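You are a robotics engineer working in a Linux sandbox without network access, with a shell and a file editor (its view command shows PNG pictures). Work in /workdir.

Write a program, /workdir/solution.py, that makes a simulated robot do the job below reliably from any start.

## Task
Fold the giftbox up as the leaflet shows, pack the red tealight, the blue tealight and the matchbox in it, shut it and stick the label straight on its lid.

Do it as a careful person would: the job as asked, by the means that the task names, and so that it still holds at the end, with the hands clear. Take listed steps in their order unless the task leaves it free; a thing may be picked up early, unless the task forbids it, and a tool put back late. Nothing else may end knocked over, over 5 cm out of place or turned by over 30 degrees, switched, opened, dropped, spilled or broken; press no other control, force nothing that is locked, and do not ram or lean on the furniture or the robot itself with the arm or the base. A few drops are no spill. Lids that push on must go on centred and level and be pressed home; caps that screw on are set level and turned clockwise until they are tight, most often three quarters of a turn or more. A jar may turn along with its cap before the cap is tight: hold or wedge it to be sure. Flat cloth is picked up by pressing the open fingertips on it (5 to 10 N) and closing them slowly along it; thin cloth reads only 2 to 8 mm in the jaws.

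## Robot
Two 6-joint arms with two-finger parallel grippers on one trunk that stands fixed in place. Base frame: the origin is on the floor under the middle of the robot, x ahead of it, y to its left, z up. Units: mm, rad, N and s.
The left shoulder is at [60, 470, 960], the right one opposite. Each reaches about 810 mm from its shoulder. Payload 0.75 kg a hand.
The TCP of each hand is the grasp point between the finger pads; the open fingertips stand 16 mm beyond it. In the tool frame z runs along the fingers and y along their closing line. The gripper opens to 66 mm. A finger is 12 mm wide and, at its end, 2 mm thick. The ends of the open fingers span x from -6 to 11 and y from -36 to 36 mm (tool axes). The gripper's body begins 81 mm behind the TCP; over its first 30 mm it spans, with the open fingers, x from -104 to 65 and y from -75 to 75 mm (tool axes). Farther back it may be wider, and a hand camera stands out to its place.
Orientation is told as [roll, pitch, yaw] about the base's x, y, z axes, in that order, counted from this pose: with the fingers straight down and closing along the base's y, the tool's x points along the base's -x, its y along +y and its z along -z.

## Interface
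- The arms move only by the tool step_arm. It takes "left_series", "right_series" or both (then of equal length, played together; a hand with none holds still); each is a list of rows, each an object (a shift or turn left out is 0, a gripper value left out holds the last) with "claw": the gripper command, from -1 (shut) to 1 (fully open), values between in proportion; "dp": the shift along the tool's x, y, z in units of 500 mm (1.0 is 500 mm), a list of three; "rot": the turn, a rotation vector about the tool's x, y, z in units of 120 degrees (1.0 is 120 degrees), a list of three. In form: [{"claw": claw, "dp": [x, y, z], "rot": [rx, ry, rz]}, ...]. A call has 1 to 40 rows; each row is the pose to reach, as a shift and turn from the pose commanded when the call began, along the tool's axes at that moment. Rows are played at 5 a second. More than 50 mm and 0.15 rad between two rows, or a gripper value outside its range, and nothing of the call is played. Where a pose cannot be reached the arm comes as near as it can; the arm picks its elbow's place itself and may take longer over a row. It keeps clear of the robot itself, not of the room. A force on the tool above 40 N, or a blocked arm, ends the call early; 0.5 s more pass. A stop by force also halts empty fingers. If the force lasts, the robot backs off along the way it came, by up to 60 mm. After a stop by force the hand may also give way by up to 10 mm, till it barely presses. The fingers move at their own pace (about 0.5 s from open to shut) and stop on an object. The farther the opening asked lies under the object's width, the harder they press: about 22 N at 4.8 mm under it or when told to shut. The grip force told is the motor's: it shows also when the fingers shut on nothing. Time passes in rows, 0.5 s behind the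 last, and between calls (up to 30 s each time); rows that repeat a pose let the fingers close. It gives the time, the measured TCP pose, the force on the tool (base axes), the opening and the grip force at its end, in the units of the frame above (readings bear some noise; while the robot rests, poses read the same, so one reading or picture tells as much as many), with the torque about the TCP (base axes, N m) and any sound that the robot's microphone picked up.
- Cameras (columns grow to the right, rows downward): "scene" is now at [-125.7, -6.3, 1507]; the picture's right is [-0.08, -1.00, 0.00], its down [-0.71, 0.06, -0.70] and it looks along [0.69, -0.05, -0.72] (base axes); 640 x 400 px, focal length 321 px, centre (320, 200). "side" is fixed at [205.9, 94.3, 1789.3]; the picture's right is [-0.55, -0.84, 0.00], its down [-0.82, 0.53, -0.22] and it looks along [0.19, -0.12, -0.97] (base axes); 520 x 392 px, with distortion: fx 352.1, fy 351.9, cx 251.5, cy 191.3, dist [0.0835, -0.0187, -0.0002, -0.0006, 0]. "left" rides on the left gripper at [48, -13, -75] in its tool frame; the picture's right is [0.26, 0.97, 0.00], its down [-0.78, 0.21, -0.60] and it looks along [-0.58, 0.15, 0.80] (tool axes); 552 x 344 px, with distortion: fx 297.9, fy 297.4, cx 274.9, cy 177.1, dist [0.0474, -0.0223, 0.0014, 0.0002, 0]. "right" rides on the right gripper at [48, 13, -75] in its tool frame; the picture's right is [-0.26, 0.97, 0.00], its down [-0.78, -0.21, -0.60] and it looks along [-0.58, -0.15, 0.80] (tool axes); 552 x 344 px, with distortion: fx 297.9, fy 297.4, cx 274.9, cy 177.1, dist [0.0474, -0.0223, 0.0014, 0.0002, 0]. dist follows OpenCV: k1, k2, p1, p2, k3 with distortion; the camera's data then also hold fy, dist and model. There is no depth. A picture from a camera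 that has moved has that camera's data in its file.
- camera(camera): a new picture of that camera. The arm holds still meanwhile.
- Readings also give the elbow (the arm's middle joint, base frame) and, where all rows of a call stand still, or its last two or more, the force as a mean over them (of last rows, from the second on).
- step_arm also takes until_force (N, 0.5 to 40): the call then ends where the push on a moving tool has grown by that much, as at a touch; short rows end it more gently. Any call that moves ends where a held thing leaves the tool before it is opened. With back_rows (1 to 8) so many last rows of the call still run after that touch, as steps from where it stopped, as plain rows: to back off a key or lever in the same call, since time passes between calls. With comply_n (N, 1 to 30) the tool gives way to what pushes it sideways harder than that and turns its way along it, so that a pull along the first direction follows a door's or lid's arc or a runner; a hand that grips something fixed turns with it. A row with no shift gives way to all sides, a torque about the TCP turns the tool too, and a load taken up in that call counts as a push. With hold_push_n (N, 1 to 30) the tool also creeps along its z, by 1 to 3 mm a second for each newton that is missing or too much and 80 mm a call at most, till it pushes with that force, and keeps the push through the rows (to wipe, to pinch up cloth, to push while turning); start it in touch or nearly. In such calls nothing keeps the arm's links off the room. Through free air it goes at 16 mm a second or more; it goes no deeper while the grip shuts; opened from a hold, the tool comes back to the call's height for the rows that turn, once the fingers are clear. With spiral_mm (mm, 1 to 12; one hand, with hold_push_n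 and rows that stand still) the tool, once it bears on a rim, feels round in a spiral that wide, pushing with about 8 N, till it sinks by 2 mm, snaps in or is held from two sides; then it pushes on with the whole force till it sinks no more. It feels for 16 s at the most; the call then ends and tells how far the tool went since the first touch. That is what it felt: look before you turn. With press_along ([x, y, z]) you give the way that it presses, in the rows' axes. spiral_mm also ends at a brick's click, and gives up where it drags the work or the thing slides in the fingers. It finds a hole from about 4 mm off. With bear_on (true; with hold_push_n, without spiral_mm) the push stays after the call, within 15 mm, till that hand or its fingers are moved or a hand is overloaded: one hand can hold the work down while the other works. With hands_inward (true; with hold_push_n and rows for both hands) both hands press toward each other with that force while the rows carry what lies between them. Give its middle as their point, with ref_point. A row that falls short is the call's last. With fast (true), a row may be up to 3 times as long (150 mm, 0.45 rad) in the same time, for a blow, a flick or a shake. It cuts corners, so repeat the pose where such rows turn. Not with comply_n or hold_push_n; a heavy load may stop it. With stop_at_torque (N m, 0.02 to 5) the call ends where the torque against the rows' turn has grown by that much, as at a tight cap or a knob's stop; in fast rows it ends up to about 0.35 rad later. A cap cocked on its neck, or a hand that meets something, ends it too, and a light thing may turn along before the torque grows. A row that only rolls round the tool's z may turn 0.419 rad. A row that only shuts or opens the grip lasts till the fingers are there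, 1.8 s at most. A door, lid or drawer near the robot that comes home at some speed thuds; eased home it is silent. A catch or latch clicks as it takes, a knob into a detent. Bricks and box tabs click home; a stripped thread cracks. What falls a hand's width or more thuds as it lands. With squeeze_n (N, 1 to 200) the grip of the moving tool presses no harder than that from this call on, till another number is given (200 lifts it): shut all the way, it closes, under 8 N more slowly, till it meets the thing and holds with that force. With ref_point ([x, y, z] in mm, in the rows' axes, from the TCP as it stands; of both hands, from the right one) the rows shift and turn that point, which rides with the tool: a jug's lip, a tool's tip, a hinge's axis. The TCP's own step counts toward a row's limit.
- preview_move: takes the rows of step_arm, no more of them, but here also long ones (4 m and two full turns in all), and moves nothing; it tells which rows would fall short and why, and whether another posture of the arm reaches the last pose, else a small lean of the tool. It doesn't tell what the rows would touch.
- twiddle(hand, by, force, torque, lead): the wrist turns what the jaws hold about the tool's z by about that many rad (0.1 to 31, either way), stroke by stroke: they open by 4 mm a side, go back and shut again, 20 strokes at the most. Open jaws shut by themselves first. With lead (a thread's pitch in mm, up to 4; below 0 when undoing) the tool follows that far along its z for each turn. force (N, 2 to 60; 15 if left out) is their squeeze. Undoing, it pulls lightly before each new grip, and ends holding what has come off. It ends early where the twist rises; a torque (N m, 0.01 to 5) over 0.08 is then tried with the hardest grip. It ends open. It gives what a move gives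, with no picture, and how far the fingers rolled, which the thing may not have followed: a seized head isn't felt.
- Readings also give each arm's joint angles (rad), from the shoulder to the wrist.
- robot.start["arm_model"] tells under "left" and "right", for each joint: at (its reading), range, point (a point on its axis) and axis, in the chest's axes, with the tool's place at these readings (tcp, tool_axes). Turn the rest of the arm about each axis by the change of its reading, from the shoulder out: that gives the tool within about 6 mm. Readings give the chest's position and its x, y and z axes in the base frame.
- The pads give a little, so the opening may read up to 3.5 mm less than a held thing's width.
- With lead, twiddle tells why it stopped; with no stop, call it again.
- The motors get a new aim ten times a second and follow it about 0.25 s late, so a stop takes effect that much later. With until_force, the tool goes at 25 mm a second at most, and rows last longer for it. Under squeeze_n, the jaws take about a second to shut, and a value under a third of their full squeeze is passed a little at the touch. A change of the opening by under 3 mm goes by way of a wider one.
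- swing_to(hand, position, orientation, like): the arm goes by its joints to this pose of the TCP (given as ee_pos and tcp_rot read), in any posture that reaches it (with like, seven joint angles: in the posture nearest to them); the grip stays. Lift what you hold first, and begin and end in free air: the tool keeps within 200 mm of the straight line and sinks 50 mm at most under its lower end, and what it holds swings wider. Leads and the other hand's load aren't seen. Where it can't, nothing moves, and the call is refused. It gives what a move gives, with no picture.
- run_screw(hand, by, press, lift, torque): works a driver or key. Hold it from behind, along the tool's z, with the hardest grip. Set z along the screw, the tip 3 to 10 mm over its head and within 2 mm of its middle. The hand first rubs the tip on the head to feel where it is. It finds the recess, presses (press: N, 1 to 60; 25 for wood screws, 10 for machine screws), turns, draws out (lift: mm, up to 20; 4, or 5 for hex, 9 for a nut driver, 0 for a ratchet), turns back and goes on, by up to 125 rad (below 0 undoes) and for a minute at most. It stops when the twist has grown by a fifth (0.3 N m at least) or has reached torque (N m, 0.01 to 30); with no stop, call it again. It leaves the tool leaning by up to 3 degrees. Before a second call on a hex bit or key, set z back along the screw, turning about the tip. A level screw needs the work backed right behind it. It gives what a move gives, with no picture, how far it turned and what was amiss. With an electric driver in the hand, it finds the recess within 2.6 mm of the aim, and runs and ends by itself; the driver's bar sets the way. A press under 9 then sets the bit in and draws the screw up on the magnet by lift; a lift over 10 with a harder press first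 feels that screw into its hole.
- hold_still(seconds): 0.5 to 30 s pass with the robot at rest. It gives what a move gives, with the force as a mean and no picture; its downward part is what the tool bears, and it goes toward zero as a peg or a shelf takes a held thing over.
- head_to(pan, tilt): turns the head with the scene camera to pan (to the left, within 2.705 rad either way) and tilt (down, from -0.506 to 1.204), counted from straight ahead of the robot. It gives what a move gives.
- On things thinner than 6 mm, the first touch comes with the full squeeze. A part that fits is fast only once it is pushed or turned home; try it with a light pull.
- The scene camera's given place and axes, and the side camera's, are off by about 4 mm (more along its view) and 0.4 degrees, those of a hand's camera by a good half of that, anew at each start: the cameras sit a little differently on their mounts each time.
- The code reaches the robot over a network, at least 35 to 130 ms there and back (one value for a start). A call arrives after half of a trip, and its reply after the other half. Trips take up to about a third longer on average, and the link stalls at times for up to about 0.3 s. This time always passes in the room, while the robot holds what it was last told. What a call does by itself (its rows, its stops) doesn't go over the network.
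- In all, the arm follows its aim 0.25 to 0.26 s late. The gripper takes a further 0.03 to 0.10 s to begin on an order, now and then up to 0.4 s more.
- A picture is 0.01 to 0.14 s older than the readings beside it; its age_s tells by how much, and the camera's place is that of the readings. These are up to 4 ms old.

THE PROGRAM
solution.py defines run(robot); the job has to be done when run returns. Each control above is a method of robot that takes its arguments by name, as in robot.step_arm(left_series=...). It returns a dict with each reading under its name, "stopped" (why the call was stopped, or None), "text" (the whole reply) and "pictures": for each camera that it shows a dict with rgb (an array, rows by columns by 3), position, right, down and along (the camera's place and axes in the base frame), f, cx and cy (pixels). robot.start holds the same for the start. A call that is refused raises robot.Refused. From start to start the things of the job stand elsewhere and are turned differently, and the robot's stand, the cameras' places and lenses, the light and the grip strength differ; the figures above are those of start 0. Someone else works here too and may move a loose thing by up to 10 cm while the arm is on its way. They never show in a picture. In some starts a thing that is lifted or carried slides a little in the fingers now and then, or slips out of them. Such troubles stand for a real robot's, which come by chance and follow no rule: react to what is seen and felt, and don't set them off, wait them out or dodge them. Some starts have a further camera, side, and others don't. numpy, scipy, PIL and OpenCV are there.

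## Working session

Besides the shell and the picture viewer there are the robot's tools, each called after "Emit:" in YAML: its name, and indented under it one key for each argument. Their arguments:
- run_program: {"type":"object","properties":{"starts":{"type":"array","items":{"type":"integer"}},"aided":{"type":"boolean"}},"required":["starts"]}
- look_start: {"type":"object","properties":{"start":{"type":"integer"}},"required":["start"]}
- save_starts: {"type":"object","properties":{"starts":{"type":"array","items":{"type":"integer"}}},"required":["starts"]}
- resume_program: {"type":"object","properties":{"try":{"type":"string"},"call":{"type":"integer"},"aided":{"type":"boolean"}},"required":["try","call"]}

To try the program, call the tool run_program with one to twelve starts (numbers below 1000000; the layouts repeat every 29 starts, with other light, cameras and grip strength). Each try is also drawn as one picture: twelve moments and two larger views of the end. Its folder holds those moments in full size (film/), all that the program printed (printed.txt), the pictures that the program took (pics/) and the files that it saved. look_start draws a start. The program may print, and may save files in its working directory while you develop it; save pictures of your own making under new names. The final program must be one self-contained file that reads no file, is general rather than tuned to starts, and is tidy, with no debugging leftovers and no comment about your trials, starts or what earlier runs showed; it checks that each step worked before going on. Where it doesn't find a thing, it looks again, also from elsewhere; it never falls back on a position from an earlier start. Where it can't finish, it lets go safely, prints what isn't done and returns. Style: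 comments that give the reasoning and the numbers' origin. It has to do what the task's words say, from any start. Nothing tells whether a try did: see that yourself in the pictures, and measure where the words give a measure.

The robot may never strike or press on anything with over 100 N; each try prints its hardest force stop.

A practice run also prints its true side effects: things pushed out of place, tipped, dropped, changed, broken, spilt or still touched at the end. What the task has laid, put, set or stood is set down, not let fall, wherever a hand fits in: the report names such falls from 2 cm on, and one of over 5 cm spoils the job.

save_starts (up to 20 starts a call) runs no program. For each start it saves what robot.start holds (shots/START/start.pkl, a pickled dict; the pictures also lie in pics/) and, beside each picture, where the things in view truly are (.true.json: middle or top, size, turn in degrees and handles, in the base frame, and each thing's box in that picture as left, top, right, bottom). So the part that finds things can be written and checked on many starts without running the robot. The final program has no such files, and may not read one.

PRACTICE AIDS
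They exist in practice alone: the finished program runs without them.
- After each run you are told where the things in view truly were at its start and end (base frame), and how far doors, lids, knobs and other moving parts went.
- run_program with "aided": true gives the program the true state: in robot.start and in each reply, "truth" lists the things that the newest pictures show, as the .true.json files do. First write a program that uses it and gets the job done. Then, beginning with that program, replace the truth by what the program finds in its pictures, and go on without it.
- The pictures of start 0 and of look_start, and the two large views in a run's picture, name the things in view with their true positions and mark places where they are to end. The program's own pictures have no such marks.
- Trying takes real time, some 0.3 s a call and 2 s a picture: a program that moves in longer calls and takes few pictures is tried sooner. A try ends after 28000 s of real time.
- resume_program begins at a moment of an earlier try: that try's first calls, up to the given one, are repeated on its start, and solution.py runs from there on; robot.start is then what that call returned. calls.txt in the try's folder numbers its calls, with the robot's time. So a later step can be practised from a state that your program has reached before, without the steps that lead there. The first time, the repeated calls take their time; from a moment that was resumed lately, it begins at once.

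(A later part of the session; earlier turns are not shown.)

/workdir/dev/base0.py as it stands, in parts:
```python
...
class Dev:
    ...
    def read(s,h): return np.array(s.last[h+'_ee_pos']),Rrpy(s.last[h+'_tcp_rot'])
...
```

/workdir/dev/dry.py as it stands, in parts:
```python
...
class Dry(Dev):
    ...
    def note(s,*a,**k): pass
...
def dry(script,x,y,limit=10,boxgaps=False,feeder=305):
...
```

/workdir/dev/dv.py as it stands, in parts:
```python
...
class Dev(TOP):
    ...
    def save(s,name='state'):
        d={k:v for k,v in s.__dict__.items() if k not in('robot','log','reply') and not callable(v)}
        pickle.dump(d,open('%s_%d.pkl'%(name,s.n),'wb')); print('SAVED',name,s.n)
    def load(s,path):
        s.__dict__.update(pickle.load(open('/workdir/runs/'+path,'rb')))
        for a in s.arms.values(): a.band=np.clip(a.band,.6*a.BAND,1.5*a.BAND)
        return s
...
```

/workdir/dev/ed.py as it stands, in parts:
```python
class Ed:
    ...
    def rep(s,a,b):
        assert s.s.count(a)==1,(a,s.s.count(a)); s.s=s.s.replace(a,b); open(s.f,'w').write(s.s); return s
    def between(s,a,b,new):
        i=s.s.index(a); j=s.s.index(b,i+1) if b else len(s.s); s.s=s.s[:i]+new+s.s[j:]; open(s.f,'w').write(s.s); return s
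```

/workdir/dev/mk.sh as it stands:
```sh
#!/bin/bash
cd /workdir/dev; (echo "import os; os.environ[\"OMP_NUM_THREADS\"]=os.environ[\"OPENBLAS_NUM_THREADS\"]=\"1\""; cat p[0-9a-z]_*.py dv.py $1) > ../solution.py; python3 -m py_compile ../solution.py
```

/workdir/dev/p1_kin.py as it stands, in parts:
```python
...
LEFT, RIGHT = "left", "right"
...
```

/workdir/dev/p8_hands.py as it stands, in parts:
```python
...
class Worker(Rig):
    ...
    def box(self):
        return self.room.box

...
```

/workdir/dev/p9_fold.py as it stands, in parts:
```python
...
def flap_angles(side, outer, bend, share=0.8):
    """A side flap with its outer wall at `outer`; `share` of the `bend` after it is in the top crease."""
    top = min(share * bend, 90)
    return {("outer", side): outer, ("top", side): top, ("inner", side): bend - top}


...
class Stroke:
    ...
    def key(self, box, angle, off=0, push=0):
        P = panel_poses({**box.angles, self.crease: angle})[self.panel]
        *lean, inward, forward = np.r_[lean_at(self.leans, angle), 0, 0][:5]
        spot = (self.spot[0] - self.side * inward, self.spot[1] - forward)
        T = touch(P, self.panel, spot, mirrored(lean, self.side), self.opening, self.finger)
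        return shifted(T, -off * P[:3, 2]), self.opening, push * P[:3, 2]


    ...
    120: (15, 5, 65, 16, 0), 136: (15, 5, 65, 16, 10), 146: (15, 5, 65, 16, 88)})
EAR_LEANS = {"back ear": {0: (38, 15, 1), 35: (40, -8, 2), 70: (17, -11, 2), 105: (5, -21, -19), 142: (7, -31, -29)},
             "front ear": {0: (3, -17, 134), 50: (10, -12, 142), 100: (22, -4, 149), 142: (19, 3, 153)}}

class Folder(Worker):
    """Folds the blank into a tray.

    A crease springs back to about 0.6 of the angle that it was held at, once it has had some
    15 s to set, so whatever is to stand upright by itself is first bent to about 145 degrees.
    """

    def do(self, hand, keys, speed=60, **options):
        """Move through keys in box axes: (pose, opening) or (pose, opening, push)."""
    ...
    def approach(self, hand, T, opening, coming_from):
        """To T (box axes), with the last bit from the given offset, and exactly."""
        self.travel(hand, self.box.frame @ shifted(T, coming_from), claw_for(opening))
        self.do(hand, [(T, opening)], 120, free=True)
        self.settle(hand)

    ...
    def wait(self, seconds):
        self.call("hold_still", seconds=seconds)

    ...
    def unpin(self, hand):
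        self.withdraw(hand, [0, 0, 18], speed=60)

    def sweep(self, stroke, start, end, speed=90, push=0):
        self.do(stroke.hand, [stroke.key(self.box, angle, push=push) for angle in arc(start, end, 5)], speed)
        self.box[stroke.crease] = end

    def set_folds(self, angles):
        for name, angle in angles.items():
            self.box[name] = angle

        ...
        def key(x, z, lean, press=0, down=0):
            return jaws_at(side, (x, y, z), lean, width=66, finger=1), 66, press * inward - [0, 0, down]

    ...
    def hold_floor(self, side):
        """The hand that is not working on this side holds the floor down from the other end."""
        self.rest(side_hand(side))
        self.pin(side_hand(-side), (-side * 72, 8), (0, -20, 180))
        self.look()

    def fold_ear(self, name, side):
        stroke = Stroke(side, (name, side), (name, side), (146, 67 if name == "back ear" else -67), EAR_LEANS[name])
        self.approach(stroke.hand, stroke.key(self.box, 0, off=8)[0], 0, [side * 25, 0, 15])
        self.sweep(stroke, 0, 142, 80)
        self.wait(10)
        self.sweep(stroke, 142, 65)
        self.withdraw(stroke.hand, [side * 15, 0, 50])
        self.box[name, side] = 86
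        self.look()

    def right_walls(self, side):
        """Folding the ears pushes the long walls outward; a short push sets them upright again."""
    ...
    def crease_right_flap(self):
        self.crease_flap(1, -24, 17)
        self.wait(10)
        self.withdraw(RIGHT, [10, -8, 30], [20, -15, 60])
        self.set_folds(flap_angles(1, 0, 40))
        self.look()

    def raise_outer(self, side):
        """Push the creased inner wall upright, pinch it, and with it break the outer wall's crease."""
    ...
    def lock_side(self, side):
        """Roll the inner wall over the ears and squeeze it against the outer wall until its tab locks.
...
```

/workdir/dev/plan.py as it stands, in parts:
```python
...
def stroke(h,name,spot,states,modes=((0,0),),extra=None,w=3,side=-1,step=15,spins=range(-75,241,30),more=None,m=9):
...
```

```bash
cd /workdir/dev; cat p6_*.py p7_*.py p8_*.py
```

```text
# ---------------------------------------------------------------- seeing

MAT = 748.0                              # height of the green board's top over the floor


def camera_pose(picture):
    axes = Rotation.from_matrix(np.array([picture["right"], picture["down"], picture["along"]]).T)
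    return frame(axes.as_matrix(), picture["position"])


def sample(image, uv, border=0):
    """An image's values at the pixel positions uv (rows by columns by 2)."""
    return cv2.remap(image, uv.astype(np.float32), None, cv2.INTER_LINEAR, borderValue=border)


class View:
    """One picture, sorted by colour. `place()` gives the camera's pose by the present calibration.

    log(R B / G^2) hardly changes with light or colour cast: it is 0.35 on the pink card, -0.6 on
    the green mat, 1.3 on the red tealight and 0 on all that is white, grey or black.
    """

    def __init__(self, picture, place):
        self.place = place
        self.lens = np.array([picture["f"], picture.get("fy", picture["f"])])
        self.centre = np.array([picture["cx"], picture["cy"]])
        self.dist = np.array(picture.get("dist", np.zeros(5)), float)
        self.rgb = cv2.GaussianBlur(picture["rgb"].astype(np.float32), (0, 0), 0.7)
        red, green, blue = np.log(self.rgb + 3).transpose(2, 0, 1)
        self.magenta, self.warmth = red + blue - 2 * green, red - blue
        least = np.interp(self.rgb[..., 0], [235, 250], [0.17, 0.06])                   # overexposed card pales
        self.card = (self.magenta > least) & (self.magenta < 0.8) & (self.rgb[..., 0] > 80)
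        self.blind = (self.rgb.max(2) < 95) & (self.magenta > -0.25) & ~self.card       # robot, feeder
        self.slope = np.dstack([cv2.Sobel(self.rgb[..., 0], cv2.CV_32F, 1 - k, k) / 8 for k in (0, 1)])

    def pixels(self, points):
        """Where points, given in the camera's axes, show in the picture."""
        x, y = np.moveaxis(np.clip(points[..., :2] / np.maximum(points[..., 2:], 1), -1.6, 1.6), -1, 0)
        k1, k2, p1, p2, k3 = self.dist
        r = np.minimum(x * x + y * y, 1.6)                  # the lens model holds within the picture only
        gain = 1 + r * (k1 + r * (k2 + r * k3))
        return np.stack([x * gain + 2 * p1 * x * y + p2 * (r + 2 * x * x),
                         y * gain + 2 * p2 * x * y + p1 * (r + 2 * y * y)], -1) * self.lens + self.centre

    def project(self, points):
        return self.pixels(apply(inverse(self.place()), points))

    def rays(self, uv):
        flat = cv2.undistortPoints(((uv - self.centre) / self.lens).reshape(-1, 1, 2), np.eye(3), self.dist)
        return np.c_[flat[:, 0], np.ones(len(flat))]

    def hide(self, solid):
        """Disregard what a convex solid (corners in the camera's axes) covers."""
        points = np.vstack([np.linspace(a, b, 8) for a in solid for b in solid])
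        uv = self.pixels(points[points[:, 2] > 8])
        mask = cv2.fillConvexPoly(np.zeros(self.card.shape, np.uint8), cv2.convexHull(uv.astype(np.int32)), 1)
        mask = (cv2.dilate(mask, np.ones((13, 13), np.uint8)) > 0) & (self.rgb.max(2) < 125)
        self.blind |= mask
        self.card &= ~mask

    def find_edges(self, uv, normal, reach, fits):
        """From each point, the way along its normal to the nearest edge that `fits` (nan if none).

        `fits` is given a function that samples an image so many pixels beyond the candidates.
        """
        steps = np.arange(-reach - 1, reach + 2)
        line = uv[:, None] + steps[:, None] * normal[:, None]
        slope = sample(self.slope, line)
        across = np.abs((slope * normal[:, None]).sum(2))
        good = (across > 0.8 * np.linalg.norm(slope, axis=2)) & (across > 1.5 + 0.012 * sample(self.rgb, line)[..., 0])
        good &= fits(lambda image, by, border=0: sample(image.astype(np.float32), line + by * normal[:, None], border))
        before, peak, after = across[:, :-2], across[:, 1:-1], across[:, 2:]
        good = good[:, 1:-1] & (peak > before) & (peak >= after)
        good &= peak > 0.4 * ndimage.maximum_filter1d(peak * good, 9, axis=1)
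        exact = steps[1:-1] + 0.5 * (before - after) / np.minimum(before - 2 * peak + after, -1e-6)
        best = np.where(good, np.abs(exact), np.inf).argmin(1)
        rows = np.arange(len(uv))
        return np.where(good[rows, best], exact[rows, best], np.nan)

    def sight_planes(self, uv, normal):
        """Normals of the planes through the camera and the edges that run through uv."""
        planes = np.cross(self.rays(uv), self.rays(uv + normal @ [[0, 1], [-1, 0]]))
        return planes * self.lens[0] / np.linalg.norm(planes[:, :2], axis=1)[:, None]


def rim_samples():
    """Points 4 mm apart on all panels' rims: the panel's number, the point, the way outward."""
    rows = []
    for number, (_, _, _, outline) in enumerate(PANELS.values()):
        corners = np.array(outline, float)
        for a, b in zip(corners, np.roll(corners, -1, 0)):
            count = int(np.linalg.norm(b - a) / 4)
            outward = unit([b[1] - a[1], a[0] - b[0]]) if count else np.zeros(2)
            outward *= np.sign(outward @ (a - corners.mean(0)))
            rows += [(number, *(a + (b - a) * (k + 0.5) / count), *outward) for k in range(count)]
    rows = np.array(rows)
    x, y = np.abs(rows[:, 1]), rows[:, 2]
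    rows = rows[~((x < 13) & (y < -90)) & ~((x > 210) & (np.abs(y) < 13))]       # the thumb notch, the tabs
    flat = np.zeros(len(rows))
    return rows[:, 0].astype(int), np.c_[rows[:, 1:3], flat], np.c_[rows[:, 3:5], flat]


NAMES = list(PANELS)
RIM_PANEL, RIM_POINT, RIM_OUTWARD = rim_samples()
PANEL_SIDES = [ConvexHull(panel[3]).equations for panel in PANELS.values()]


class Box:
    """The giftbox as last seen: `place` (x, y, yaw) on the mat and the angles of its creases."""

    def __init__(self, place):
        self.place = np.array(place, float)
        self.folds = np.zeros(len(NAMES))

    def __getitem__(self, name):
        return self.folds[NAMES.index(name)]

    def __setitem__(self, name, angle):
        self.folds[NAMES.index(name)] = angle

    @property
    def angles(self):
        return dict(zip(NAMES, self.folds))

    @property
    def frame(self):
        return frame(rz(self.place[2]), [*self.place[:2], MAT])

    def poses(self):
        return np.array(list(panel_poses(self.angles, self.frame).values()))

    def edges(self, view):
        """Rim points that the view can show: panel, point, pixel, normal, and if card lies behind."""
        poses = inverse(view.place()) @ self.poses()
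        R, origin = poses[RIM_PANEL, :3, :3], poses[RIM_PANEL, :3, 3]
        point, outward = np.einsum("nij,nj->ni", R, RIM_POINT) + origin, np.einsum("nij,nj->ni", R, RIM_OUTWARD)
        along = np.cross(R[:, :, 2], outward)
        aside = np.cross(along, point)
        aside *= (np.sign((aside * outward).sum(1) + 1e-9) / np.linalg.norm(aside, axis=1))[:, None]
        # Of the card's two faces, the one whose rim shows farther out makes the edge.
        upper = CARD * ((aside * R[:, :, 2]).sum(1) > 0)[:, None]
        point = point + upper * R[:, :, 2]
        uv = view.pixels(point)
        normal = (view.pixels(point + along) - uv) @ [[0, 1], [-1, 0]]
        length = np.linalg.norm(normal, axis=1)
        normal *= (np.sign(((view.pixels(point + aside) - uv) * normal).sum(1)) / np.maximum(length, 1e-9))[:, None]
        beyond = point + 2.5 * aside
        first = np.full(len(point), np.inf)                 # depth of the first card on the ray just beyond the rim
        for pose, sides in zip(poses, PANEL_SIDES):
            eye, ray = -pose[:3, 3] @ pose[:3, :3], beyond @ pose[:3, :3]
            share = (CARD / 2 - eye[2]) / np.where(np.abs(ray[:, 2]) < 1e-6, 1e-6, ray[:, 2])
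            hit = ((eye[:2] + share[:, None] * ray[:, :2]) @ sides[:, :2].T + sides[:, 2]).max(1) < 0.5
            flush = np.abs(eye[2] + point @ pose[:3, 2] - CARD / 2) < 4      # the card runs on: no edge shows
            first = np.where(hit & (share > 0), np.minimum(first, share * point[:, 2] * ~flush), first)
        keep = (point[:, 2] > 30) & (first > point[:, 2] + 9) & (length * point[:, 2] > 0.25 * view.lens[0])
        keep &= (uv > 5).all(1) & (uv < np.array(view.card.shape[::-1]) - 6).all(1)
        return RIM_PANEL[keep], (RIM_POINT + upper * [0, 0, 1])[keep], uv[keep], normal[keep], np.isfinite(first[keep])

    def match(self, view, reach):
        """Pair the rim points with edges in the picture."""
        panel, point, uv, normal, backed = self.edges(view)
        if not len(uv):
            return Match(view, panel, point, point, np.zeros(0), np.zeros(0), np.zeros(0, bool))

        def fits(at):
            return ((at(view.card, -2.5) > 0.6) & (at(view.blind, 3, 1) < 0.3)
                    & ((at(view.card, 2.5) > 0.5) == backed[:, None]))

        way = view.find_edges(uv, normal, reach, fits)
        hidden = sample(view.blind.astype(np.float32), uv[:, None] + np.array([[-3], [3]]) * normal[:, None]).max(1) > 0.3
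        # Card against card shows only by shading, and by either face's rim: it counts for less.
        weight = np.where(backed, 0.3, 1.0)
        planes = view.sight_planes(uv + np.nan_to_num(way)[:, None] * normal, normal)
        return Match(view, panel, point, planes, weight * np.isfinite(way), weight * ~hidden, backed)


class Match:
    """Model points and the planes of sight that they should lie in."""

    def __init__(self, view, panel, point, planes, weight, expected, backed):
        self.view, self.panel, self.point, self.planes = view, panel, point, planes
        self.weight, self.expected, self.backed = weight, expected, backed

    def misses(self, poses):
        """In pixels."""
        poses = (inverse(self.view.place()) @ poses)[self.panel]
        seen = np.einsum("nij,nj->ni", poses[:, :3, :3], self.point) + poses[:, :3, 3]
        return (seen * self.planes).sum(1) / seen[:, 2]


def fit(model, views, unknowns, reaches=(20, 12, 6, 4, 3)):
    """Adjust unknowns until the model's edges lie on the pictures' edges.

    An unknown is (array, expected value, spread); the array is changed in place, except where
    the spread is 0. Returns the last matches.
    """
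    free = [(array, k, mean[k], spread[k]) for array, mean, spread in unknowns for k in np.flatnonzero(spread)]
    for reach in reaches:
        matches = [model.match(view, reach) for view in views]
        # Neighbouring points share their errors, so ten of them count as one of 1 px.
        weight = np.concatenate([match.weight for match in matches]) / 10

        def misses():
            poses = model.poses()
            return np.concatenate([match.misses(poses) for match in matches])

        miss, slopes = misses(), []
        for array, k, _, spread in free:
            array[k] += 0.01 * spread
            slopes.append((misses() - miss) / 0.01)
            array[k] -= 0.01 * spread
        slopes = np.array(slopes)
        off, step = np.array([(array[k] - mean) / spread for array, k, mean, spread in free]), np.zeros(len(free))
        for scale in np.array([1, 0.5, 0.3, 0.3]) * reach:
            weighted = slopes * weight / (1 + ((miss + step @ slopes) / scale) ** 2)
            step = -np.linalg.solve(weighted @ slopes.T + np.eye(len(free)), weighted @ miss + off)
        for (array, k, _, spread), change in zip(free, step):
            array[k] += change * spread
    return matches


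def agreement(model, matches, within=1.5):
    """The share of the edges that should show which do show where the model has them."""
    poses = model.poses()
    found = sum((match.weight * (np.abs(match.misses(poses)) < within)).sum() for match in matches)
    return found / max(sum(match.expected.sum() for match in matches), 10)


def from_above(view, image, height, x, y, border=0):
    """An image laid on the level plane at `height`: rows follow the base's x, columns its y."""
    grid = np.stack(np.meshgrid(x, y, [height], indexing="ij"), -1)[:, :, 0]
    return sample(image.astype(np.float32), view.project(grid), border)


def find_blank(view):
    """The flat blank, by sliding its shape over the card-coloured part of the table, or None."""
    cell = 4.0
    x, y = np.arange(0, 900, cell), np.arange(-600, 600, cell)
    seen = from_above(view, np.where(view.card, 1, np.where(view.blind, 0, -1)), MAT + CARD, x, y)
    best = (0, None)
    for yaw in np.arange(-180, 180, 4) * DEG:
        shape = np.zeros((141, 141), np.float32)
        for _, _, _, outline in PANELS.values():
            cv2.fillConvexPoly(shape, np.rint(np.array(outline) @ rz(yaw)[1::-1, :2].T / cell + 70).astype(np.int32), 1)
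        scores = cv2.matchTemplate(seen, 2 * shape - cv2.dilate(shape, np.ones((9, 9))), cv2.TM_CCORR) / shape.sum()
        row, column = np.unravel_index(scores.argmax(), scores.shape)
        if scores.max() > best[0]:
            best = (scores.max(), (x[row + 70], y[column + 70], yaw))
    if best[0] < 0.6:
        return None
    box = Box(best[1])
    fit(box, [view], [(box.place, box.place.copy(), np.array([10, 10, 5 * DEG]))], (6, 4, 3, 2))
    return box


def hand_view(arm, picture):
    q = arm.q.copy()
    view = View(picture, lambda: arm.camera_at(q))
    finger = np.maximum(FINGER.corners, [-99, -99, -55]) + [0, arm.opening / 2, 0]
    for side in (1, -1):
        view.hide(apply(inverse(arm.mount), finger * [1, side, 1]))
    return view


def camera_mount(hand, reply):
    """The hand camera's pose in tool axes, as the robot tells it."""
    axes = Rotation.from_euler("xyz", reply[hand + "_tcp_rot"]).as_matrix() @ DOWN
    return frame(axes.T @ camera_pose(reply["pictures"][hand])[:3, :3], [47.8, 12.8 * MIRROR[hand], -74.4])


# ---------------------------------------------------------------- keeping clear of things

TABLE = MAT - 8                          # the board is 8 mm thick
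DECK = np.array([180.0, 833.0])          # x and z of the front edge of the robot's own platform
LEAFLET_X = 720.0                        # the leaflet stands beyond this
FOREARM_RADIUS = 42.0


def shell(xs, ys, zs, step=12.0):
    """Points all over a block's faces."""
    axes = [np.linspace(a, b, int((b - a) / step) + 2) for a, b in (xs, ys, zs)]
    points = np.stack(np.meshgrid(*axes), -1).reshape(-1, 3)
    return points[((points == points.min(0)) | (points == points.max(0))).any(1)]


BODY_SHELL = {hand: np.vstack([shell(*zip(part.corners.min(0), part.corners.max(0)), 20) for part in BODY[hand]])
              for hand in HANDS}
FINGER_SHELL = np.vstack([np.linspace(FINGER.corners[k], FINGER.corners[n], 6)
                          for k, n in ((0, 4), (1, 5), (2, 6), (3, 7), (4, 8), (5, 10), (6, 12), (7, 14))])


def hand_shell(hand, opening):
    finger = FINGER_SHELL + [0, opening / 2, 0]
    return np.vstack([finger, finger * [1, -1, 1], BODY_SHELL[hand]])


def segment_distance(points, a, b):
    share = np.clip((points - a) @ (b - a) / ((b - a) @ (b - a)), 0, 1)
    return np.linalg.norm(points - a - share[:, None] * (b - a), axis=1)


def strain(arm, T):
    """0 if the arm takes the pose with ease; grows as it nears a limit, to 1 at the limit and on."""
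    q = arm.reading_for(T)
    short = np.linalg.norm(arm.pose_at(q)[:3, 3] - T[:3, 3])
    # A straight wrist (joint 5 at 0) or a stretched elbow (joint 3 at 2.94) makes the joints race.
    margins = np.r_[q - JOINT_MIN, JOINT_MAX - q, q[4] - 0.12, 2.75 - q[2], 2.4 - abs(q[3])]
    return max(0, 1 - (margins.min() - 0.08) / 0.15) + max(0, short - 1)


class Room:
    """What a hand could run into: the box, the things on the table, the robot's platform, the other arm."""

    def __init__(self, arms):
        self.arms = arms
        self.box = None
        self.solids = {}                 # name: points on its surface

    def obstacles(self, hand, box=True, other=True, without=()):
        clouds = [points for name, points in self.solids.items() if name not in without]
        if box and self.box is not None:
            clouds += [apply(pose, PANEL_POINTS[name][::2]) for name, pose in zip(NAMES, self.box.poses())
                       if name not in without]
        if other:
            arm = self.arms[LEFT if hand == RIGHT else RIGHT]
            clouds.append(apply(arm.goal, hand_shell(arm.hand, 33 * (arm.claw + 1))))
            elbow, wrist, axes, _ = links(arm.hand, joints_for(arm.hand, arm.goal))
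            ring = FOREARM_RADIUS * np.array([turn(axes[3] * k * np.pi / 4) @ axes[2] for k in range(8)])
            clouds.append((np.linspace(elbow, wrist + 30 * unit(wrist - elbow), 14)[:, None] + ring).reshape(-1, 3))
        return np.vstack(clouds + [np.zeros((1, 3))]).astype(np.float32)

    def gap(self, hand, T, opening, obstacles, ground=True):
        """The least distance (mm) of hand and forearm from the obstacles and the fixed surroundings."""
        local = ((obstacles - T[:3, 3]) @ T[:3, :3]).astype(np.float32)
        near = local[(np.abs(local - [-20, 0, -100]) < [135, 120, 160]).all(1)]
        gaps = [40.0]
        if len(near):
            gaps += [finger_distance(near, opening).min(), body_distance(hand, near).min()]
        elbow, wrist, _, _ = links(hand, joints_for(hand, T))
        gaps.append(segment_distance(obstacles, elbow, wrist).min() - FOREARM_RADIUS)
        outside = hand_shell(hand, opening)
        points = apply(T, outside)
        gaps += [LEAFLET_X - points[:, 0].max(), (points[0 if ground else len(FINGER_SHELL) * 2:, 2] - MAT).min()]
        # The robot minds its platform by its readings, the hand meets it by its true pose.
        read = apply(forward(hand, self.arms[hand].reading_for(T)), outside)
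        gaps.append(np.max(np.vstack([points, read])[:, ::2] - DECK, axis=1).min() - 10)
        return min(gaps)

    def route(self, hand, goal, opening, obstacles, margin=18.0):
        """Poses from where the hand is to the goal: away, across by the joints, and in."""
        arm = self.arms[hand]

        def cost(poses):
            gaps = np.array([self.gap(hand, T, opening, obstacles) for T in poses])
            return (np.maximum(0, margin - gaps) ** 2).sum() + 300 * np.maximum(0, 2 - gaps).sum()

        def exits(T):
            found = []
            outward, up = np.array([0, -MIRROR[hand], 0]), np.array([0, 0, 1])
            for way in (0 * up, 40 * up, 90 * up, 160 * up, -50 * T[:3, 2], 70 * outward, 70 * outward + 60 * up,
                        -70 * T[:3, 2] + 70 * up, 130 * outward + 120 * up):
                count = int(np.linalg.norm(way) / 12) + 1
                poses = [shifted(T, way * k / count) for k in range(count + 1)]
                if not way.any() or strain(arm, poses[-1]) < 1:
                    found.append((cost(poses[1:]) * way.any() + 0.3 * np.linalg.norm(way), poses))
            return found

        def across(A, B):
            a, b = arm.reading_for(A), arm.reading_for(B)
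            count = int(np.abs(b - a) @ [500, 450, 350, 150, 200, 80] / 25) + 2
            return [A] + [arm.pose_at(q) for q in np.linspace(a, b, count + 1)[1:-1]] + [B]

        direct = across(arm.goal, goal)
        if cost(direct[1:-1]) == 0:
            return direct
        best, entries = (np.inf, None), exits(goal)
        for ends, away, back in sorted(((a[0] + b[0], a[1], b[1]) for a in exits(arm.goal) for b in entries),
                                       key=lambda choice: choice[0]):
            if ends >= best[0]:
                break
            middle = across(away[-1], back[-1])
            total = ends + cost(middle[1:-1]) + 2 * len(middle)
            if total < best[0]:
                best = (total, [away[-1]] + middle[1:-1] + [back[-1], goal])
        return best[1]


# ---------------------------------------------------------------- moving about and looking

class Unfinished(Exception):
    """The job cannot go on."""


def side_hand(side):
    return RIGHT if side > 0 else LEFT


def mirrored(lean, side):
    """Leans are written for the right hand on the box's right side."""
    return np.array([side * lean[0], lean[1], side * lean[2]], float)


AHEAD = rz(-90 * DEG)                    # box axes when its front faces the robot
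AT_REST = (330, 360, MAT + 190), (15, 0, 20)        # fingertips (x, outward, z) and lean of an idle hand

# Fingertips (from the middle of the blank) and leans for calibrating: from high up to low down,
# with the turns of the wrist that the folding needs.
CALIBRATION = [((90, -30, 150), (10, 15, 0)), ((150, 0, 110), (10, 0, 85)), ((110, 50, 70), (15, 5, 170)),
               ((100, 0, 50), (35, 5, 130)), ((90, 20, 50), (38, 12, 70)), ((110, -20, 45), (35, 10, 0)),
               ((120, 0, 45), (5, -18, -45)), ((150, -70, 50), (-8, 22, 25))]


class Worker(Rig):
    """The robot, with what it knows of the room."""

    def __init__(self, robot):
        super().__init__(robot)
        self.room = Room(self.arms)
        self.head_error = np.zeros(6)

    @property
    def box(self):
        return self.room.box

    def travel(self, hand, T, claw=None, speed=180, without=()):
        """Through free air to T; the jaws go to `claw` once the hand has drawn away."""
        arm = self.arms[hand]
        claw = arm.claw if claw is None else claw
        opening = 33 * (max(claw, arm.claw) + 1)
        keys = self.room.route(hand, T, opening, self.room.obstacles(hand, without=without))
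        if arm.adrift:
            self.move({hand: [keys[0]]})
            self.swing(hand, keys[0])
        paths = [(arm.goal, arm.claw, np.zeros(3))]
        # Thin the keys out to rows of even pace.
        dense = [blend(A, B, (k + 1) / n) for A, B in zip([arm.goal] + keys, keys)
                 for n in [rows_between(A, B, 20)] for k in range(n)]
        away = rows_between(arm.goal, keys[0], 20)
        for k, (pose, after) in enumerate(zip(dense, dense[1:] + [None])):
            if after is None or rows_between(paths[-1][0], after, speed) > 1 or k == away - 1:
                paths.append((pose, claw if k >= away else arm.claw, np.zeros(3)))
        stopped = self.play({hand: paths[1:]}, free=True)
        if arm.adrift and not stopped:
            self.swing(hand, T)
        return stopped

    def rest(self, hand):
        (x, y, z), lean = AT_REST
        side = MIRROR[hand]
        self.travel(hand, frame(AHEAD, (x, -side * y, z)) @ tip_at((0, 0, 0), mirrored(lean, side)), 1)

    def eased(self, hand, T, margin):
        """T, drawn toward the shoulder until it is in easy reach and raised until it is clear."""
        obstacles = self.room.obstacles(hand)
        for _ in range(25):
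            if strain(self.arms[hand], T) > 0.3:
                T = shifted(T, 12 * unit((shoulder(hand) - T[:3, 3]) * [1, 1, 0]))
            elif self.room.gap(hand, T, 66, obstacles) < margin:
                T = shifted(T, [0, 0, 10])
        return T

    def view(self, camera):
        picture = self.call("camera", camera=camera)["pictures"][camera]
        if camera in HANDS:
            return hand_view(self.arms[camera], picture)
        given = camera_pose(picture)
        return View(picture, lambda: given @ frame(turn(self.head_error[:3]), self.head_error[3:]))

    def calibrate(self, hand):
        """Learn the arm's errors from how the flat blank shows in its camera."""
        arm, side, views = self.arms[hand], MIRROR[hand], []
        middle = frame(AHEAD, apply(self.box.frame, [0, 66, 0]))
        for n, ((x, y, z), lean) in enumerate(CALIBRATION):
            T = middle @ tip_at((side * x, y, z), mirrored(lean, side))
            self.travel(hand, self.eased(hand, T, 35 if n < 2 else 20), 1)
            views.append(self.view(hand))
            reading = arm.reading_for(arm.goal)
            matches = fit(self.box, views, [(arm.error, 0 * arm.SPREAD, arm.SPREAD)],
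                          (70, 50, 35, 25, 15, 8, 4) if n < 2 else (25, 12, 6, 4))
            arm.goal = arm.pose_at(reading)
            self.note("cal", hand, n, "%.2f" % agreement(self.box, matches[-1:]))
        return agreement(self.box, matches)

    def note(self, *words):
        pass
```

```bash
cd /workdir/dev; cat opt.py dry.py lib.py; cat f2.py; ls ../runs | tail -8
```

```text
exec(open('/workdir/dev/lib.py').read())
import itertools
WP=((385,-61),(385,77),(415,77))
ARMS={h:Arm(h) for h in HANDS}
FEED=apply(frame(None,(365,54,0)),np.vstack([shell((-60,60),(-7,111),(0,75)),shell((-38,38),(-31,0),(70,77))]))
def jmargin(hand,T):
    q=joints_for(hand,T); m=np.r_[q-JOINT_MIN,JOINT_MAX-q,q[4]-0.12,2.75-q[2],2.4-abs(q[3])]; k=m.argmin()
    return m[k]/DEG,(['lo%d'%i for i in range(1,7)]+['hi%d'%i for i in range(1,7)]+['sing','str','q4'])[k]
_C={}
def cloud(angles):
    key=tuple(sorted((str(k),round(float(v),1)) for k,v in angles.items()))
    if key not in _C:
        P=panel_poses(angles); _C[key]={n:apply(P[n],PANEL_POINTS[n]) for n in P}
    return _C[key]
def judge(items,wp=WP,other=None):
    """items: (hand,T,opening,angles,touching). returns worst joint margin (deg), worst gap"""
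    J=(99,''); G=(99,'')
    for k,(hand,T,o,angles,touching) in enumerate(items):
        for x,y in wp:
            W=frame(AHEAD,(x,y,MAT))@T; m,w=jmargin(hand,W); J=min(J,(round(m),w,k,(x,y)))
        pts=apply(frame(AHEAD,(385,0,MAT))@T,hand_shell(hand,o)); G=min(G,(round(np.max(pts[:,::2]-DECK,axis=1).min()-10),'deck',k),(round(pts[len(FINGER_SHELL)*2:,2].min()-MAT),'mat',k))
        C=dict(cloud(angles),feeder=FEED)
        if other is not None: C['other']=other(k) if callable(other) else other
        for n,p in C.items():
            p=((p-T[:3,3])@T[:3,:3]).astype(np.float32); p=p[(np.abs(p-[-20,0,-100])<[125,110,150]).all(1)]
            if len(p): G=min(G,(round(float(min(body_distance(hand,p).min(),99 if n in touching else finger_distance(p,o).min()))-1),str(n),k))
    return J,G
def search(make,grid,top=6,jw=1.0,**k):
    out=[]
    for p in itertools.product(*grid):
        J,G=judge(make(*p),**k); out.append((min(J[0]*jw,G[0],25)+.02*(J[0]+G[0]),p,J,G))
    out.sort(key=lambda r:-r[0])
    for r in out[:top]: print(r[1:])
def pinned(side,spot=(72,8),lean=(0,-20,180)):
    h=side_hand(side); return apply(tip_at((side*spot[0],spot[1],4),mirrored(lean,side)),hand_shell(h,0))
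UP={'front':86,'back':86,**{(n,s):88 for n in('front ear','back ear') for s in(-1,1)}}
def plan_path(make,stations,grid,cap=16,maxturn=40,turncost=.02,jw=.8,**k):
    """make(station,*p) -> items; DP over the grid for the best worst-case margin"""
    ps=list(itertools.product(*grid)); Rs=np.array([orient(*p[:3]) for p in ps]); sc=[]; info=[]
    for st in stations:
        r=[judge(make(st,*p),**k) for p in ps]; info.append(r); sc.append(np.array([min(J[0]*jw,G[0],cap) for J,G in r]))
    D=np.degrees(np.arccos(np.clip((np.einsum('aij,bij->ab',Rs,Rs)-1)/2,-1,1))); P=np.array(ps,float); D=np.where(abs(P[:,None,2]-P[None,:,2])>100,999,D)
    cost=[(cap-s)**2/10 for s in sc]; acc=cost[0]; back=[]
    for c in cost[1:]:
        M=acc[:,None]+turncost*D**2/10+1e3*(D>maxturn); back.append(M.argmin(0)); acc=M.min(0)+c
    i=acc.argmin(); path=[i]
    for b in back[::-1]: i=b[i]; path.append(i)
    for st,i,r in zip(stations,path[::-1],info): print(' ',st,ps[i],r[i][0][:2],r[i][1][:2])
def box_with(angles):
    b=Box((0,0,0))
    for n,a in angles.items(): b[n]=a
    return b
exec(open('/workdir/dev/lib.py').read())
class Dry(Dev):
    """kinematic dry run: worst strain and gaps by step"""
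    def call(s,name,**k): return s.reply
    def swing(s,h,T): s.arms[h].goal=T; s.arms[h].adrift=False
    def settle(s,*a,**k): pass
    def look(s,*a,**k): pass
    def note(s,*a,**k): pass
    def play(s,paths,*a,**k):
        f=sys._getframe(1); names=[]
        while f: names.append((f.f_code.co_name,f.f_lineno)); f=f.f_back
        step=[n for n in names if n[0] not in('move','do','sweep','approach','withdraw','travel','pin','unpin','pinch','tilt','<module>','dry','script','rest','<lambda>')]
        tag='%s:%d'%step[0] if step else 'top'
        trav=any(n[0]=='travel' for n in names)
        for h,path in paths.items():
            for T,c,_ in path[::2]+path[-1:]:
                G=gaps(s,h,T,33*(c+1),s.box.angles)
                for n,d in G.items():
                    if n in PANELS and not (trav or s.boxgaps): continue
                    if n=='mat': continue
                    if d<(5 if n=='strain' else 4 if n in PANELS else s.limit):
                        k=(tag,h[0],n); s.worst[k]=min(s.worst.get(k,99),d)
            a=s.arms[h]; a.goal,a.claw,a.push=path[-1]; a.q=a.reading_for(a.goal)
def dry(script,x,y,limit=10,boxgaps=False,feeder=305):
    class Fake: pass
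    f=Fake(); f.start=pickle.load(open('/workdir/shots/4/start.pkl','rb')); g=Dry(f); g.limit=limit; g.boxgaps=boxgaps
    g.room.box=Box((x,y,-90*DEG))
    for a in g.arms.values(): a.adrift=False
    g.room.solids['feeder']=apply(frame(AHEAD,(x+54,y-feeder-60,MAT)),np.vstack([shell((-60,60),(-7,111),(0,75)),shell((-38,38),(-31,0),(70,77))]))
    for h in HANDS: g.rest(h)
    g.worst={}; script(g)
    print((x,y),'; '.join('%s %s %s %.0f'%(*k,d) for k,d in g.worst.items()))
    return g
import glob,os
for _f in sorted(glob.glob("/workdir/dev/p[0-9a-z]_*.py"))+["/workdir/dev/dv.py"]: exec(compile(open(_f).read(),_f,'exec'))
def draw(scenes,out='/workdir/pics/a.png',views=((0,0),(90,0),(0,90)),S=1.0,size=(380,300),centre=(0,30,90)):
    """scenes: list of (angles,[(hand,T,opening)],extra convex list). views: (azimuth,elevation)"""
    cols=[]
    for sc in scenes:
        angles,hands=sc[:2]; extra=sc[2] if len(sc)>2 else []
        row=[]
        for az,el in views:
            V=rx((el-90)*DEG)@rz(-az*DEG)   # x right, y up, z toward viewer
            im=np.full((size[1],size[0],3),255,np.uint8); polys=[]
            for n,T in panel_poses(angles).items():
                P=apply(T,np.c_[np.array(PANELS[n][3],float),np.ones(len(PANELS[n][3]))]); polys.append((P,(200,170,255),False))
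            for h,T,o in hands:
                f=FINGER.corners+[0,o/2,0]
                for c in [f,f*[1,-1,1]]+[b.corners for b in BODY[h]]: polys.append((apply(T,c),(150,150,150) if h==LEFT else (200,140,90),True))
            for c in extra: polys.append((c,(120,200,120),True))
            for P,col,hull in sorted(polys,key=lambda p:(p[0].mean(0)@V[2])):
                q=((P-centre)@V.T)[:,:2]*[S,-S]+np.array(size)/2; q=np.round(q*8).astype(np.int32)
                if hull: q=cv2.convexHull(q)
                ov=im.copy(); cv2.fillPoly(ov,[q],col,shift=3); im=cv2.addWeighted(ov,.55,im,.45,0); cv2.polylines(im,[q],True,(40,40,40),1,cv2.LINE_AA,3)
            cv2.rectangle(im,(0,0),(size[0]-1,size[1]-1),(0,0,0)); row.append(im)
        cols.append(np.hstack(row))
    cv2.imwrite(out,np.vstack(cols))
def loadview(path,latest=None):
    d=pickle.load(open(path,'rb')); 
    if d['cam'] in HANDS:
        arm=d['arms'][d['cam']]
        if latest is not None: arm.error=latest['arms'][d['cam']].error
        d['view']=hand_view(arm,d['pic'])
    else:
        G=camera_pose(d['pic']); e=d['head']; d['view']=View(d['pic'],lambda:G@frame(turn(e[:3]),e[3:]))
    return d
def offline(start=4,state=None):
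    class Fake: pass
    f=Fake(); f.start=pickle.load(open('/workdir/shots/%d/start.pkl'%start,'rb')); g=Dev(f)
    if state: g.load(state)
    return g
def run(robot):
    g=Dev(robot).load('075_start13/state_254.pkl'); T=g.here(RIGHT)
    def st(*w): print(*w,apply(inverse(g.box.frame)@g.arms[RIGHT].pose,TIP),np.round(g.arms[RIGHT].force),g.arms[RIGHT].opening,[round(g.truth[k]['now'],1) for k in('Rout','Rwall top','Rin','b','f')])
    g.arms[RIGHT].claw=claw_for(20); g.swing(RIGHT,g.box.frame@shifted(T,[0,-20,80])); g.arms[LEFT].adrift=False
    g.set_folds(flap_angles(1,90,180)); g.look()
    P=tip_at((113,-5,49),(0,-15,90))
    g.approach(RIGHT,shifted(P,[0,0,8]),0,[0,0,10])
    for f in(0,5,10,15,22):
        g.do(RIGHT,[(shifted(P,[0,0,2]),0,[0,0,-f])]*3,20); st('press',f)
    g.wait(5); st('held')
    g.withdraw(RIGHT,[0,0,30]); g.pic('right'); st('up')
    print([l for l in g.heard.split('\n') if 'ound' in l or 'lick' in l], [k for k in g.reply if 'left' not in k and 'right' not in k])
072_start13
073_start13
074_start13
075_start13
076_start13
077_start13
078_start13
079_start13
```

```bash
cd /workdir/dev; cat ed.py; python3 - <<'E'
from ed import Ed
e=Ed('p9_fold.py')
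e.between('EAR_LEANS =','class Folder','''EAR_LEANS = {"back ear": {-20: (45, 0, 20), 5: (35, 0, 0), 30: (35, -10, 0), 55: (5, -20, 0), 80: (-5, -30, -20),
                          105: (5, -30, -20), 130: (5, -38, 0)},
             "front ear": {30: (5, 0, 170), 55: (15, 0, 170), 80: (5, -10, 150), 105: (15, -10, 170),
                           130: (5, -10, 185), 150: (5, 0, 170)}}


''')
e.rep('(146, 67 if name == "back ear" else -67)','(147, 69 if name == "back ear" else -69)')
e.rep('''        self.approach(stroke.hand, stroke.key(self.box, 0, off=8)[0], 0, [side * 25, 0, 15])
        self.sweep(stroke, 0, 142, 80)
        self.wait(10)
        self.sweep(stroke, 142, 65)''','''        start = min(self.box[name, side], 60)
        self.approach(stroke.hand, stroke.key(self.box, start, off=8)[0], 0, [side * 25, 0, 15])
        self.sweep(stroke, start, 148, 80)
        self.wait(10)
        self.note("ear held")
        self.sweep(stroke, 148, 65)''')
E
sed -n '/^EAR_LEANS/,/^class Folder/p' p9_fold.py
cat > f3.py <<'E'
def run(robot):
    g=Dev(robot).load('079_start13/state_142.pkl'); g.pictures=('scene','left','right')
    for side in(-1,1):
        g.hold_floor(side)
        g.fold_ear('back ear',side); g.fold_ear('front ear',side); g.save()
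        if side<0: g.unpin(RIGHT)
    g.crease_right_flap(); g.raise_outer(1); g.save()
    g.right_walls(1)
    g.lock_side(1); g.save()
    g.unpin(LEFT); g.hold_floor(-1)
    g.raise_outer(-1); g.save(); g.right_walls(-1); g.lock_side(-1); g.save()
E
./mk.sh f3.py
cat > t.py <<'E'
exec(open('dry.py').read())
def script(g):
    g.set_folds({'front':90,'back':91,**{(n,s):-15 for n in('front ear','back ear') for s in(-1,1)},**flap_angles(-1,0,50)})
    for side in(-1,1):
        g.hold_floor(side)
        g.fold_ear('back ear',side); g.fold_ear('front ear',side)
        if side<0: g.unpin(RIGHT)
    g.crease_right_flap(); g.raise_outer(1)
    g.right_walls(1)
    g.lock_side(1)
    g.unpin(LEFT); g.hold_floor(-1)
    g.raise_outer(-1); g.right_walls(-1); g.lock_side(-1)
for p in((385,-61),(385,77)): dry(script,*p)
E
python3 t.py
```

```text
class Ed:
    def __init__(s,f): s.f='/workdir/dev/'+f; s.s=open(s.f).read()
    def rep(s,a,b):
        assert s.s.count(a)==1,(a,s.s.count(a)); s.s=s.s.replace(a,b); open(s.f,'w').write(s.s); return s
    def between(s,a,b,new):
        i=s.s.index(a); j=s.s.index(b,i+1) if b else len(s.s); s.s=s.s[:i]+new+s.s[j:]; open(s.f,'w').write(s.s); return s
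EAR_LEANS = {"back ear": {-20: (45, 0, 20), 5: (35, 0, 0), 30: (35, -10, 0), 55: (5, -20, 0), 80: (-5, -30, -20),
                          105: (5, -30, -20), 130: (5, -38, 0)},
             "front ear": {30: (5, 0, 170), 55: (15, 0, 170), 80: (5, -10, 150), 105: (15, -10, 170),
                           130: (5, -10, 185), 150: (5, 0, 170)}}


class Folder(Worker):
(385, -61) fold_ear:257 r feeder 1; fold_ear:258 r strain 5
(385, 77) fold_ear:258 l strain 4; fold_ear:257 r feeder 1
```

Emit:
resume_program:
  try: "079_start13"
  call: 142
  aided: true

```text
start 13: the program ran to its end; ended at 330 s after 21 calls; force stops 0; side effects: giftbox is still touched; picture: runs/080_start13/film.png
truly, at the start (base frame, mm): giftbox middle [386.0, -19.0, 749.0], turned -90.0 degrees; red tealight middle [321.0, 325.0, 759.0], turned -3.0 degrees; giftbox inside top [390.0, -19.0, 750.0], turned -90.0 degrees; blue tealight middle [585.0, 296.0, 759.0], turned 100.0 degrees; matchbox middle [468.0, 309.0, 756.0], turned -104.0 degrees; label middle [441.0, -324.0, 823.0], turned -90.0 degrees; giftbox front wall middle [317.0, -19.0, 749.0], turned to 0.0 degrees (shut 90.0, open 0.0); giftbox right front ear middle [319.0, -152.0, 749.0], turned to -0.0 degrees (shut 90.0, open 0.0); giftbox right outer wall middle [387.0, -159.0, 749.0], turned to 0.0 degrees (shut 90.0, open 0.0); giftbox left inner wall middle [386.0, 171.0, 749.0], turned to -0.0 degrees (shut 90.0, open 0.0); giftbox right wall top middle [387.0, -185.0, 749.0], turned to -0.0 degrees (shut 90.0, open 0.0); giftbox left wall top middle [386.0, 146.0, 749.0], turned to -0.0 degrees (shut 90.0, open 0.0); giftbox right inner wall middle [387.0, -210.0, 749.0], turned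 to -0.0 degrees (shut 90.0, open 0.0); giftbox left outer wall middle [386.0, 120.0, 749.0], turned to 0.0 degrees (shut 90.0, open 0.0); giftbox back wall middle [456.0, -19.0, 749.0], turned to -0.0 degrees (shut 90.0, open 0.0); giftbox right back ear middle [454.0, -152.0, 749.0], turned to 0.0 degrees (shut 90.0, open 0.0)
truly, at the end (base frame, mm): giftbox middle [383.0, 44.0, 749.0], turned -89.0 degrees; red tealight middle [321.0, 325.0, 759.0], turned -3.0 degrees; giftbox inside top [387.0, 44.0, 750.0], turned -89.0 degrees; blue tealight middle [585.0, 296.0, 759.0], turned 100.0 degrees; matchbox middle [468.0, 309.0, 756.0], turned -104.0 degrees; label middle [441.0, -324.0, 823.0], turned -90.0 degrees; giftbox left lid wing middle [445.0, 170.0, 841.0], turned to 1.4 degrees (shut 90.0, open 0.0); giftbox right outer wall middle [387.0, -96.0, 749.0], turned to 0.1 degrees (shut 90.0, open 0.0); green project board middle [452.0, -19.0, 744.0], turned -90.0 degrees; giftbox left back ear middle [428.0, 178.0, 771.0], turned to 6.7 degrees (shut 90.0, open 0.0); giftbox left inner wall middle [379.0, 227.0, 769.0], turned to 7.3 degrees (shut 90.0, open 0.0); giftbox right front ear middle [334.0, -90.0, 770.0], turned to -16.6 degrees (shut 90.0, open 0.0); giftbox front wall middle [336.0, 43.0, 772.0], turned to 86.5 degrees (shut 90.0, open 0.0); giftbox back wall middle [434.0, 45.0, 772.0], turned to 78.6 degrees (shut 90.0, open 0.0); giftbox left wall top middle [379.0, 209.0, 753.0], turned to 31.8 degrees (shut 90.0, open 0.0); giftbox left outer wall middle [380.0, 183.0, 750.0], turned to 2.8 degrees (shut 90.0, open 0.0)
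truly, parts that move: giftbox front wall turns from 90 (shut) to 0 (open) degrees: 0 at the start, 0 to 151 on the way, 86.5 at the end; giftbox right front ear turns from 90 (shut) to 0 (open) degrees: -0 at the start, -33.7 to 0.2 on the way, -16.6 at the end; giftbox right outer wall turns from 90 (shut) to 0 (open) degrees: 0 at the start, -0.4 to 0.5 on the way, 0.1 at the end; giftbox left inner wall turns from 90 (shut) to 0 (open) degrees: -0 at the start, -0 to 7.7 on the way, 7.3 at the end; giftbox right wall top turns from 90 (shut) to 0 (open) degrees: -0 at the start, -0.8 to -0 on the way, -0.5 at the end; giftbox left wall top turns from 90 (shut) to 0 (open) degrees: -0 at the start, -0 to 32.7 on the way, 31.8 at the end; giftbox right inner wall turns from 90 (shut) to 0 (open) degrees: -0 at the start, -0 to 0.8 on the way, 0.7 at the end; giftbox left outer wall turns from 90 (shut) to 0 (open) degrees: 0 at the start, 0 to 5.8 on the way, 2.8 at the end
152 look: hold_floor t300 r e[-0.4  0.3  1.7] F[ 1 -2 18] o0.1  | b 91, f 86
158 ear held t325 l e[1.  1.4 1.8] F[-3 -2  1] o0.0  | Lbear 7, b 79
163 look: fold_ear t330 l e[2.1 1.  1.8] F[ 4  2 -2] o0.0  | 
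BAD {('back ear', -1): 7}
SAVED state 163
```

```bash
cd /workdir; cat runs/080_start13/calls.txt | cut -c1-150 | tail -22; ls runs/080_start13/film runs/080_start13/pics; cat mont.py
```

```text
142 286.7 s camera
143 289.3 s step_arm
144 295.7 s step_arm
145 296.5 s step_arm
146 297.4 s step_arm
147 298.4 s step_arm
148 299.4 s step_arm
149 300.4 s step_arm
150 300.5 s camera
151 300.5 s camera
152 300.6 s camera
153 303.5 s step_arm
154 304.5 s step_arm
155 305.4 s step_arm
156 306.4 s step_arm
157 314.0 s step_arm
158 324.6 s hold_still
159 328.6 s step_arm
160 330.0 s step_arm
161 330.0 s camera
162 330.1 s camera
163 330.2 s camera
runs/080_start13/film:
00_175s.png
01_188s.png
02_214s.png
03_226s.png
04_242s.png
05_280s.png
06_280s.png
07_296s.png
08_300s.png
09_325s.png
10_330s.png
11_330s.png

runs/080_start13/pics:
174_right.json
174_right.png
183_scene.json
183_scene.png
184_left.json
184_left.png
185_right.json
185_right.png
195_scene.json
195_scene.png
196_left.json
196_left.png
197_right.json
197_right.png
import cv2,sys,numpy as np
# mont.py out cols scale files...
out,cols,sc=sys.argv[1],int(sys.argv[2]),float(sys.argv[3])
ims=[]
for f in sys.argv[4:]:
    im=cv2.imread(f)
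    if im is None: continue
    if '_right' in f or '_left' in f: im=im[::-1,::-1]
    im=cv2.resize(im,None,fx=sc,fy=sc,interpolation=cv2.INTER_CUBIC if sc>1 else cv2.INTER_AREA)
    cv2.putText(im,f.split('/')[-1][:-4],(3,14),0,0.5,(0,255,255),1)
    ims.append(im)
H=max(i.shape[0] for i in ims);W=max(i.shape[1] for i in ims)
n=(len(ims)+cols-1)//cols
M=np.zeros((H*n,W*cols,3),np.uint8)
for k,i in enumerate(ims): M[k//cols*H:k//cols*H+i.shape[0],k%cols*W:k%cols*W+i.shape[1]]=i
cv2.imwrite(out,M)
```

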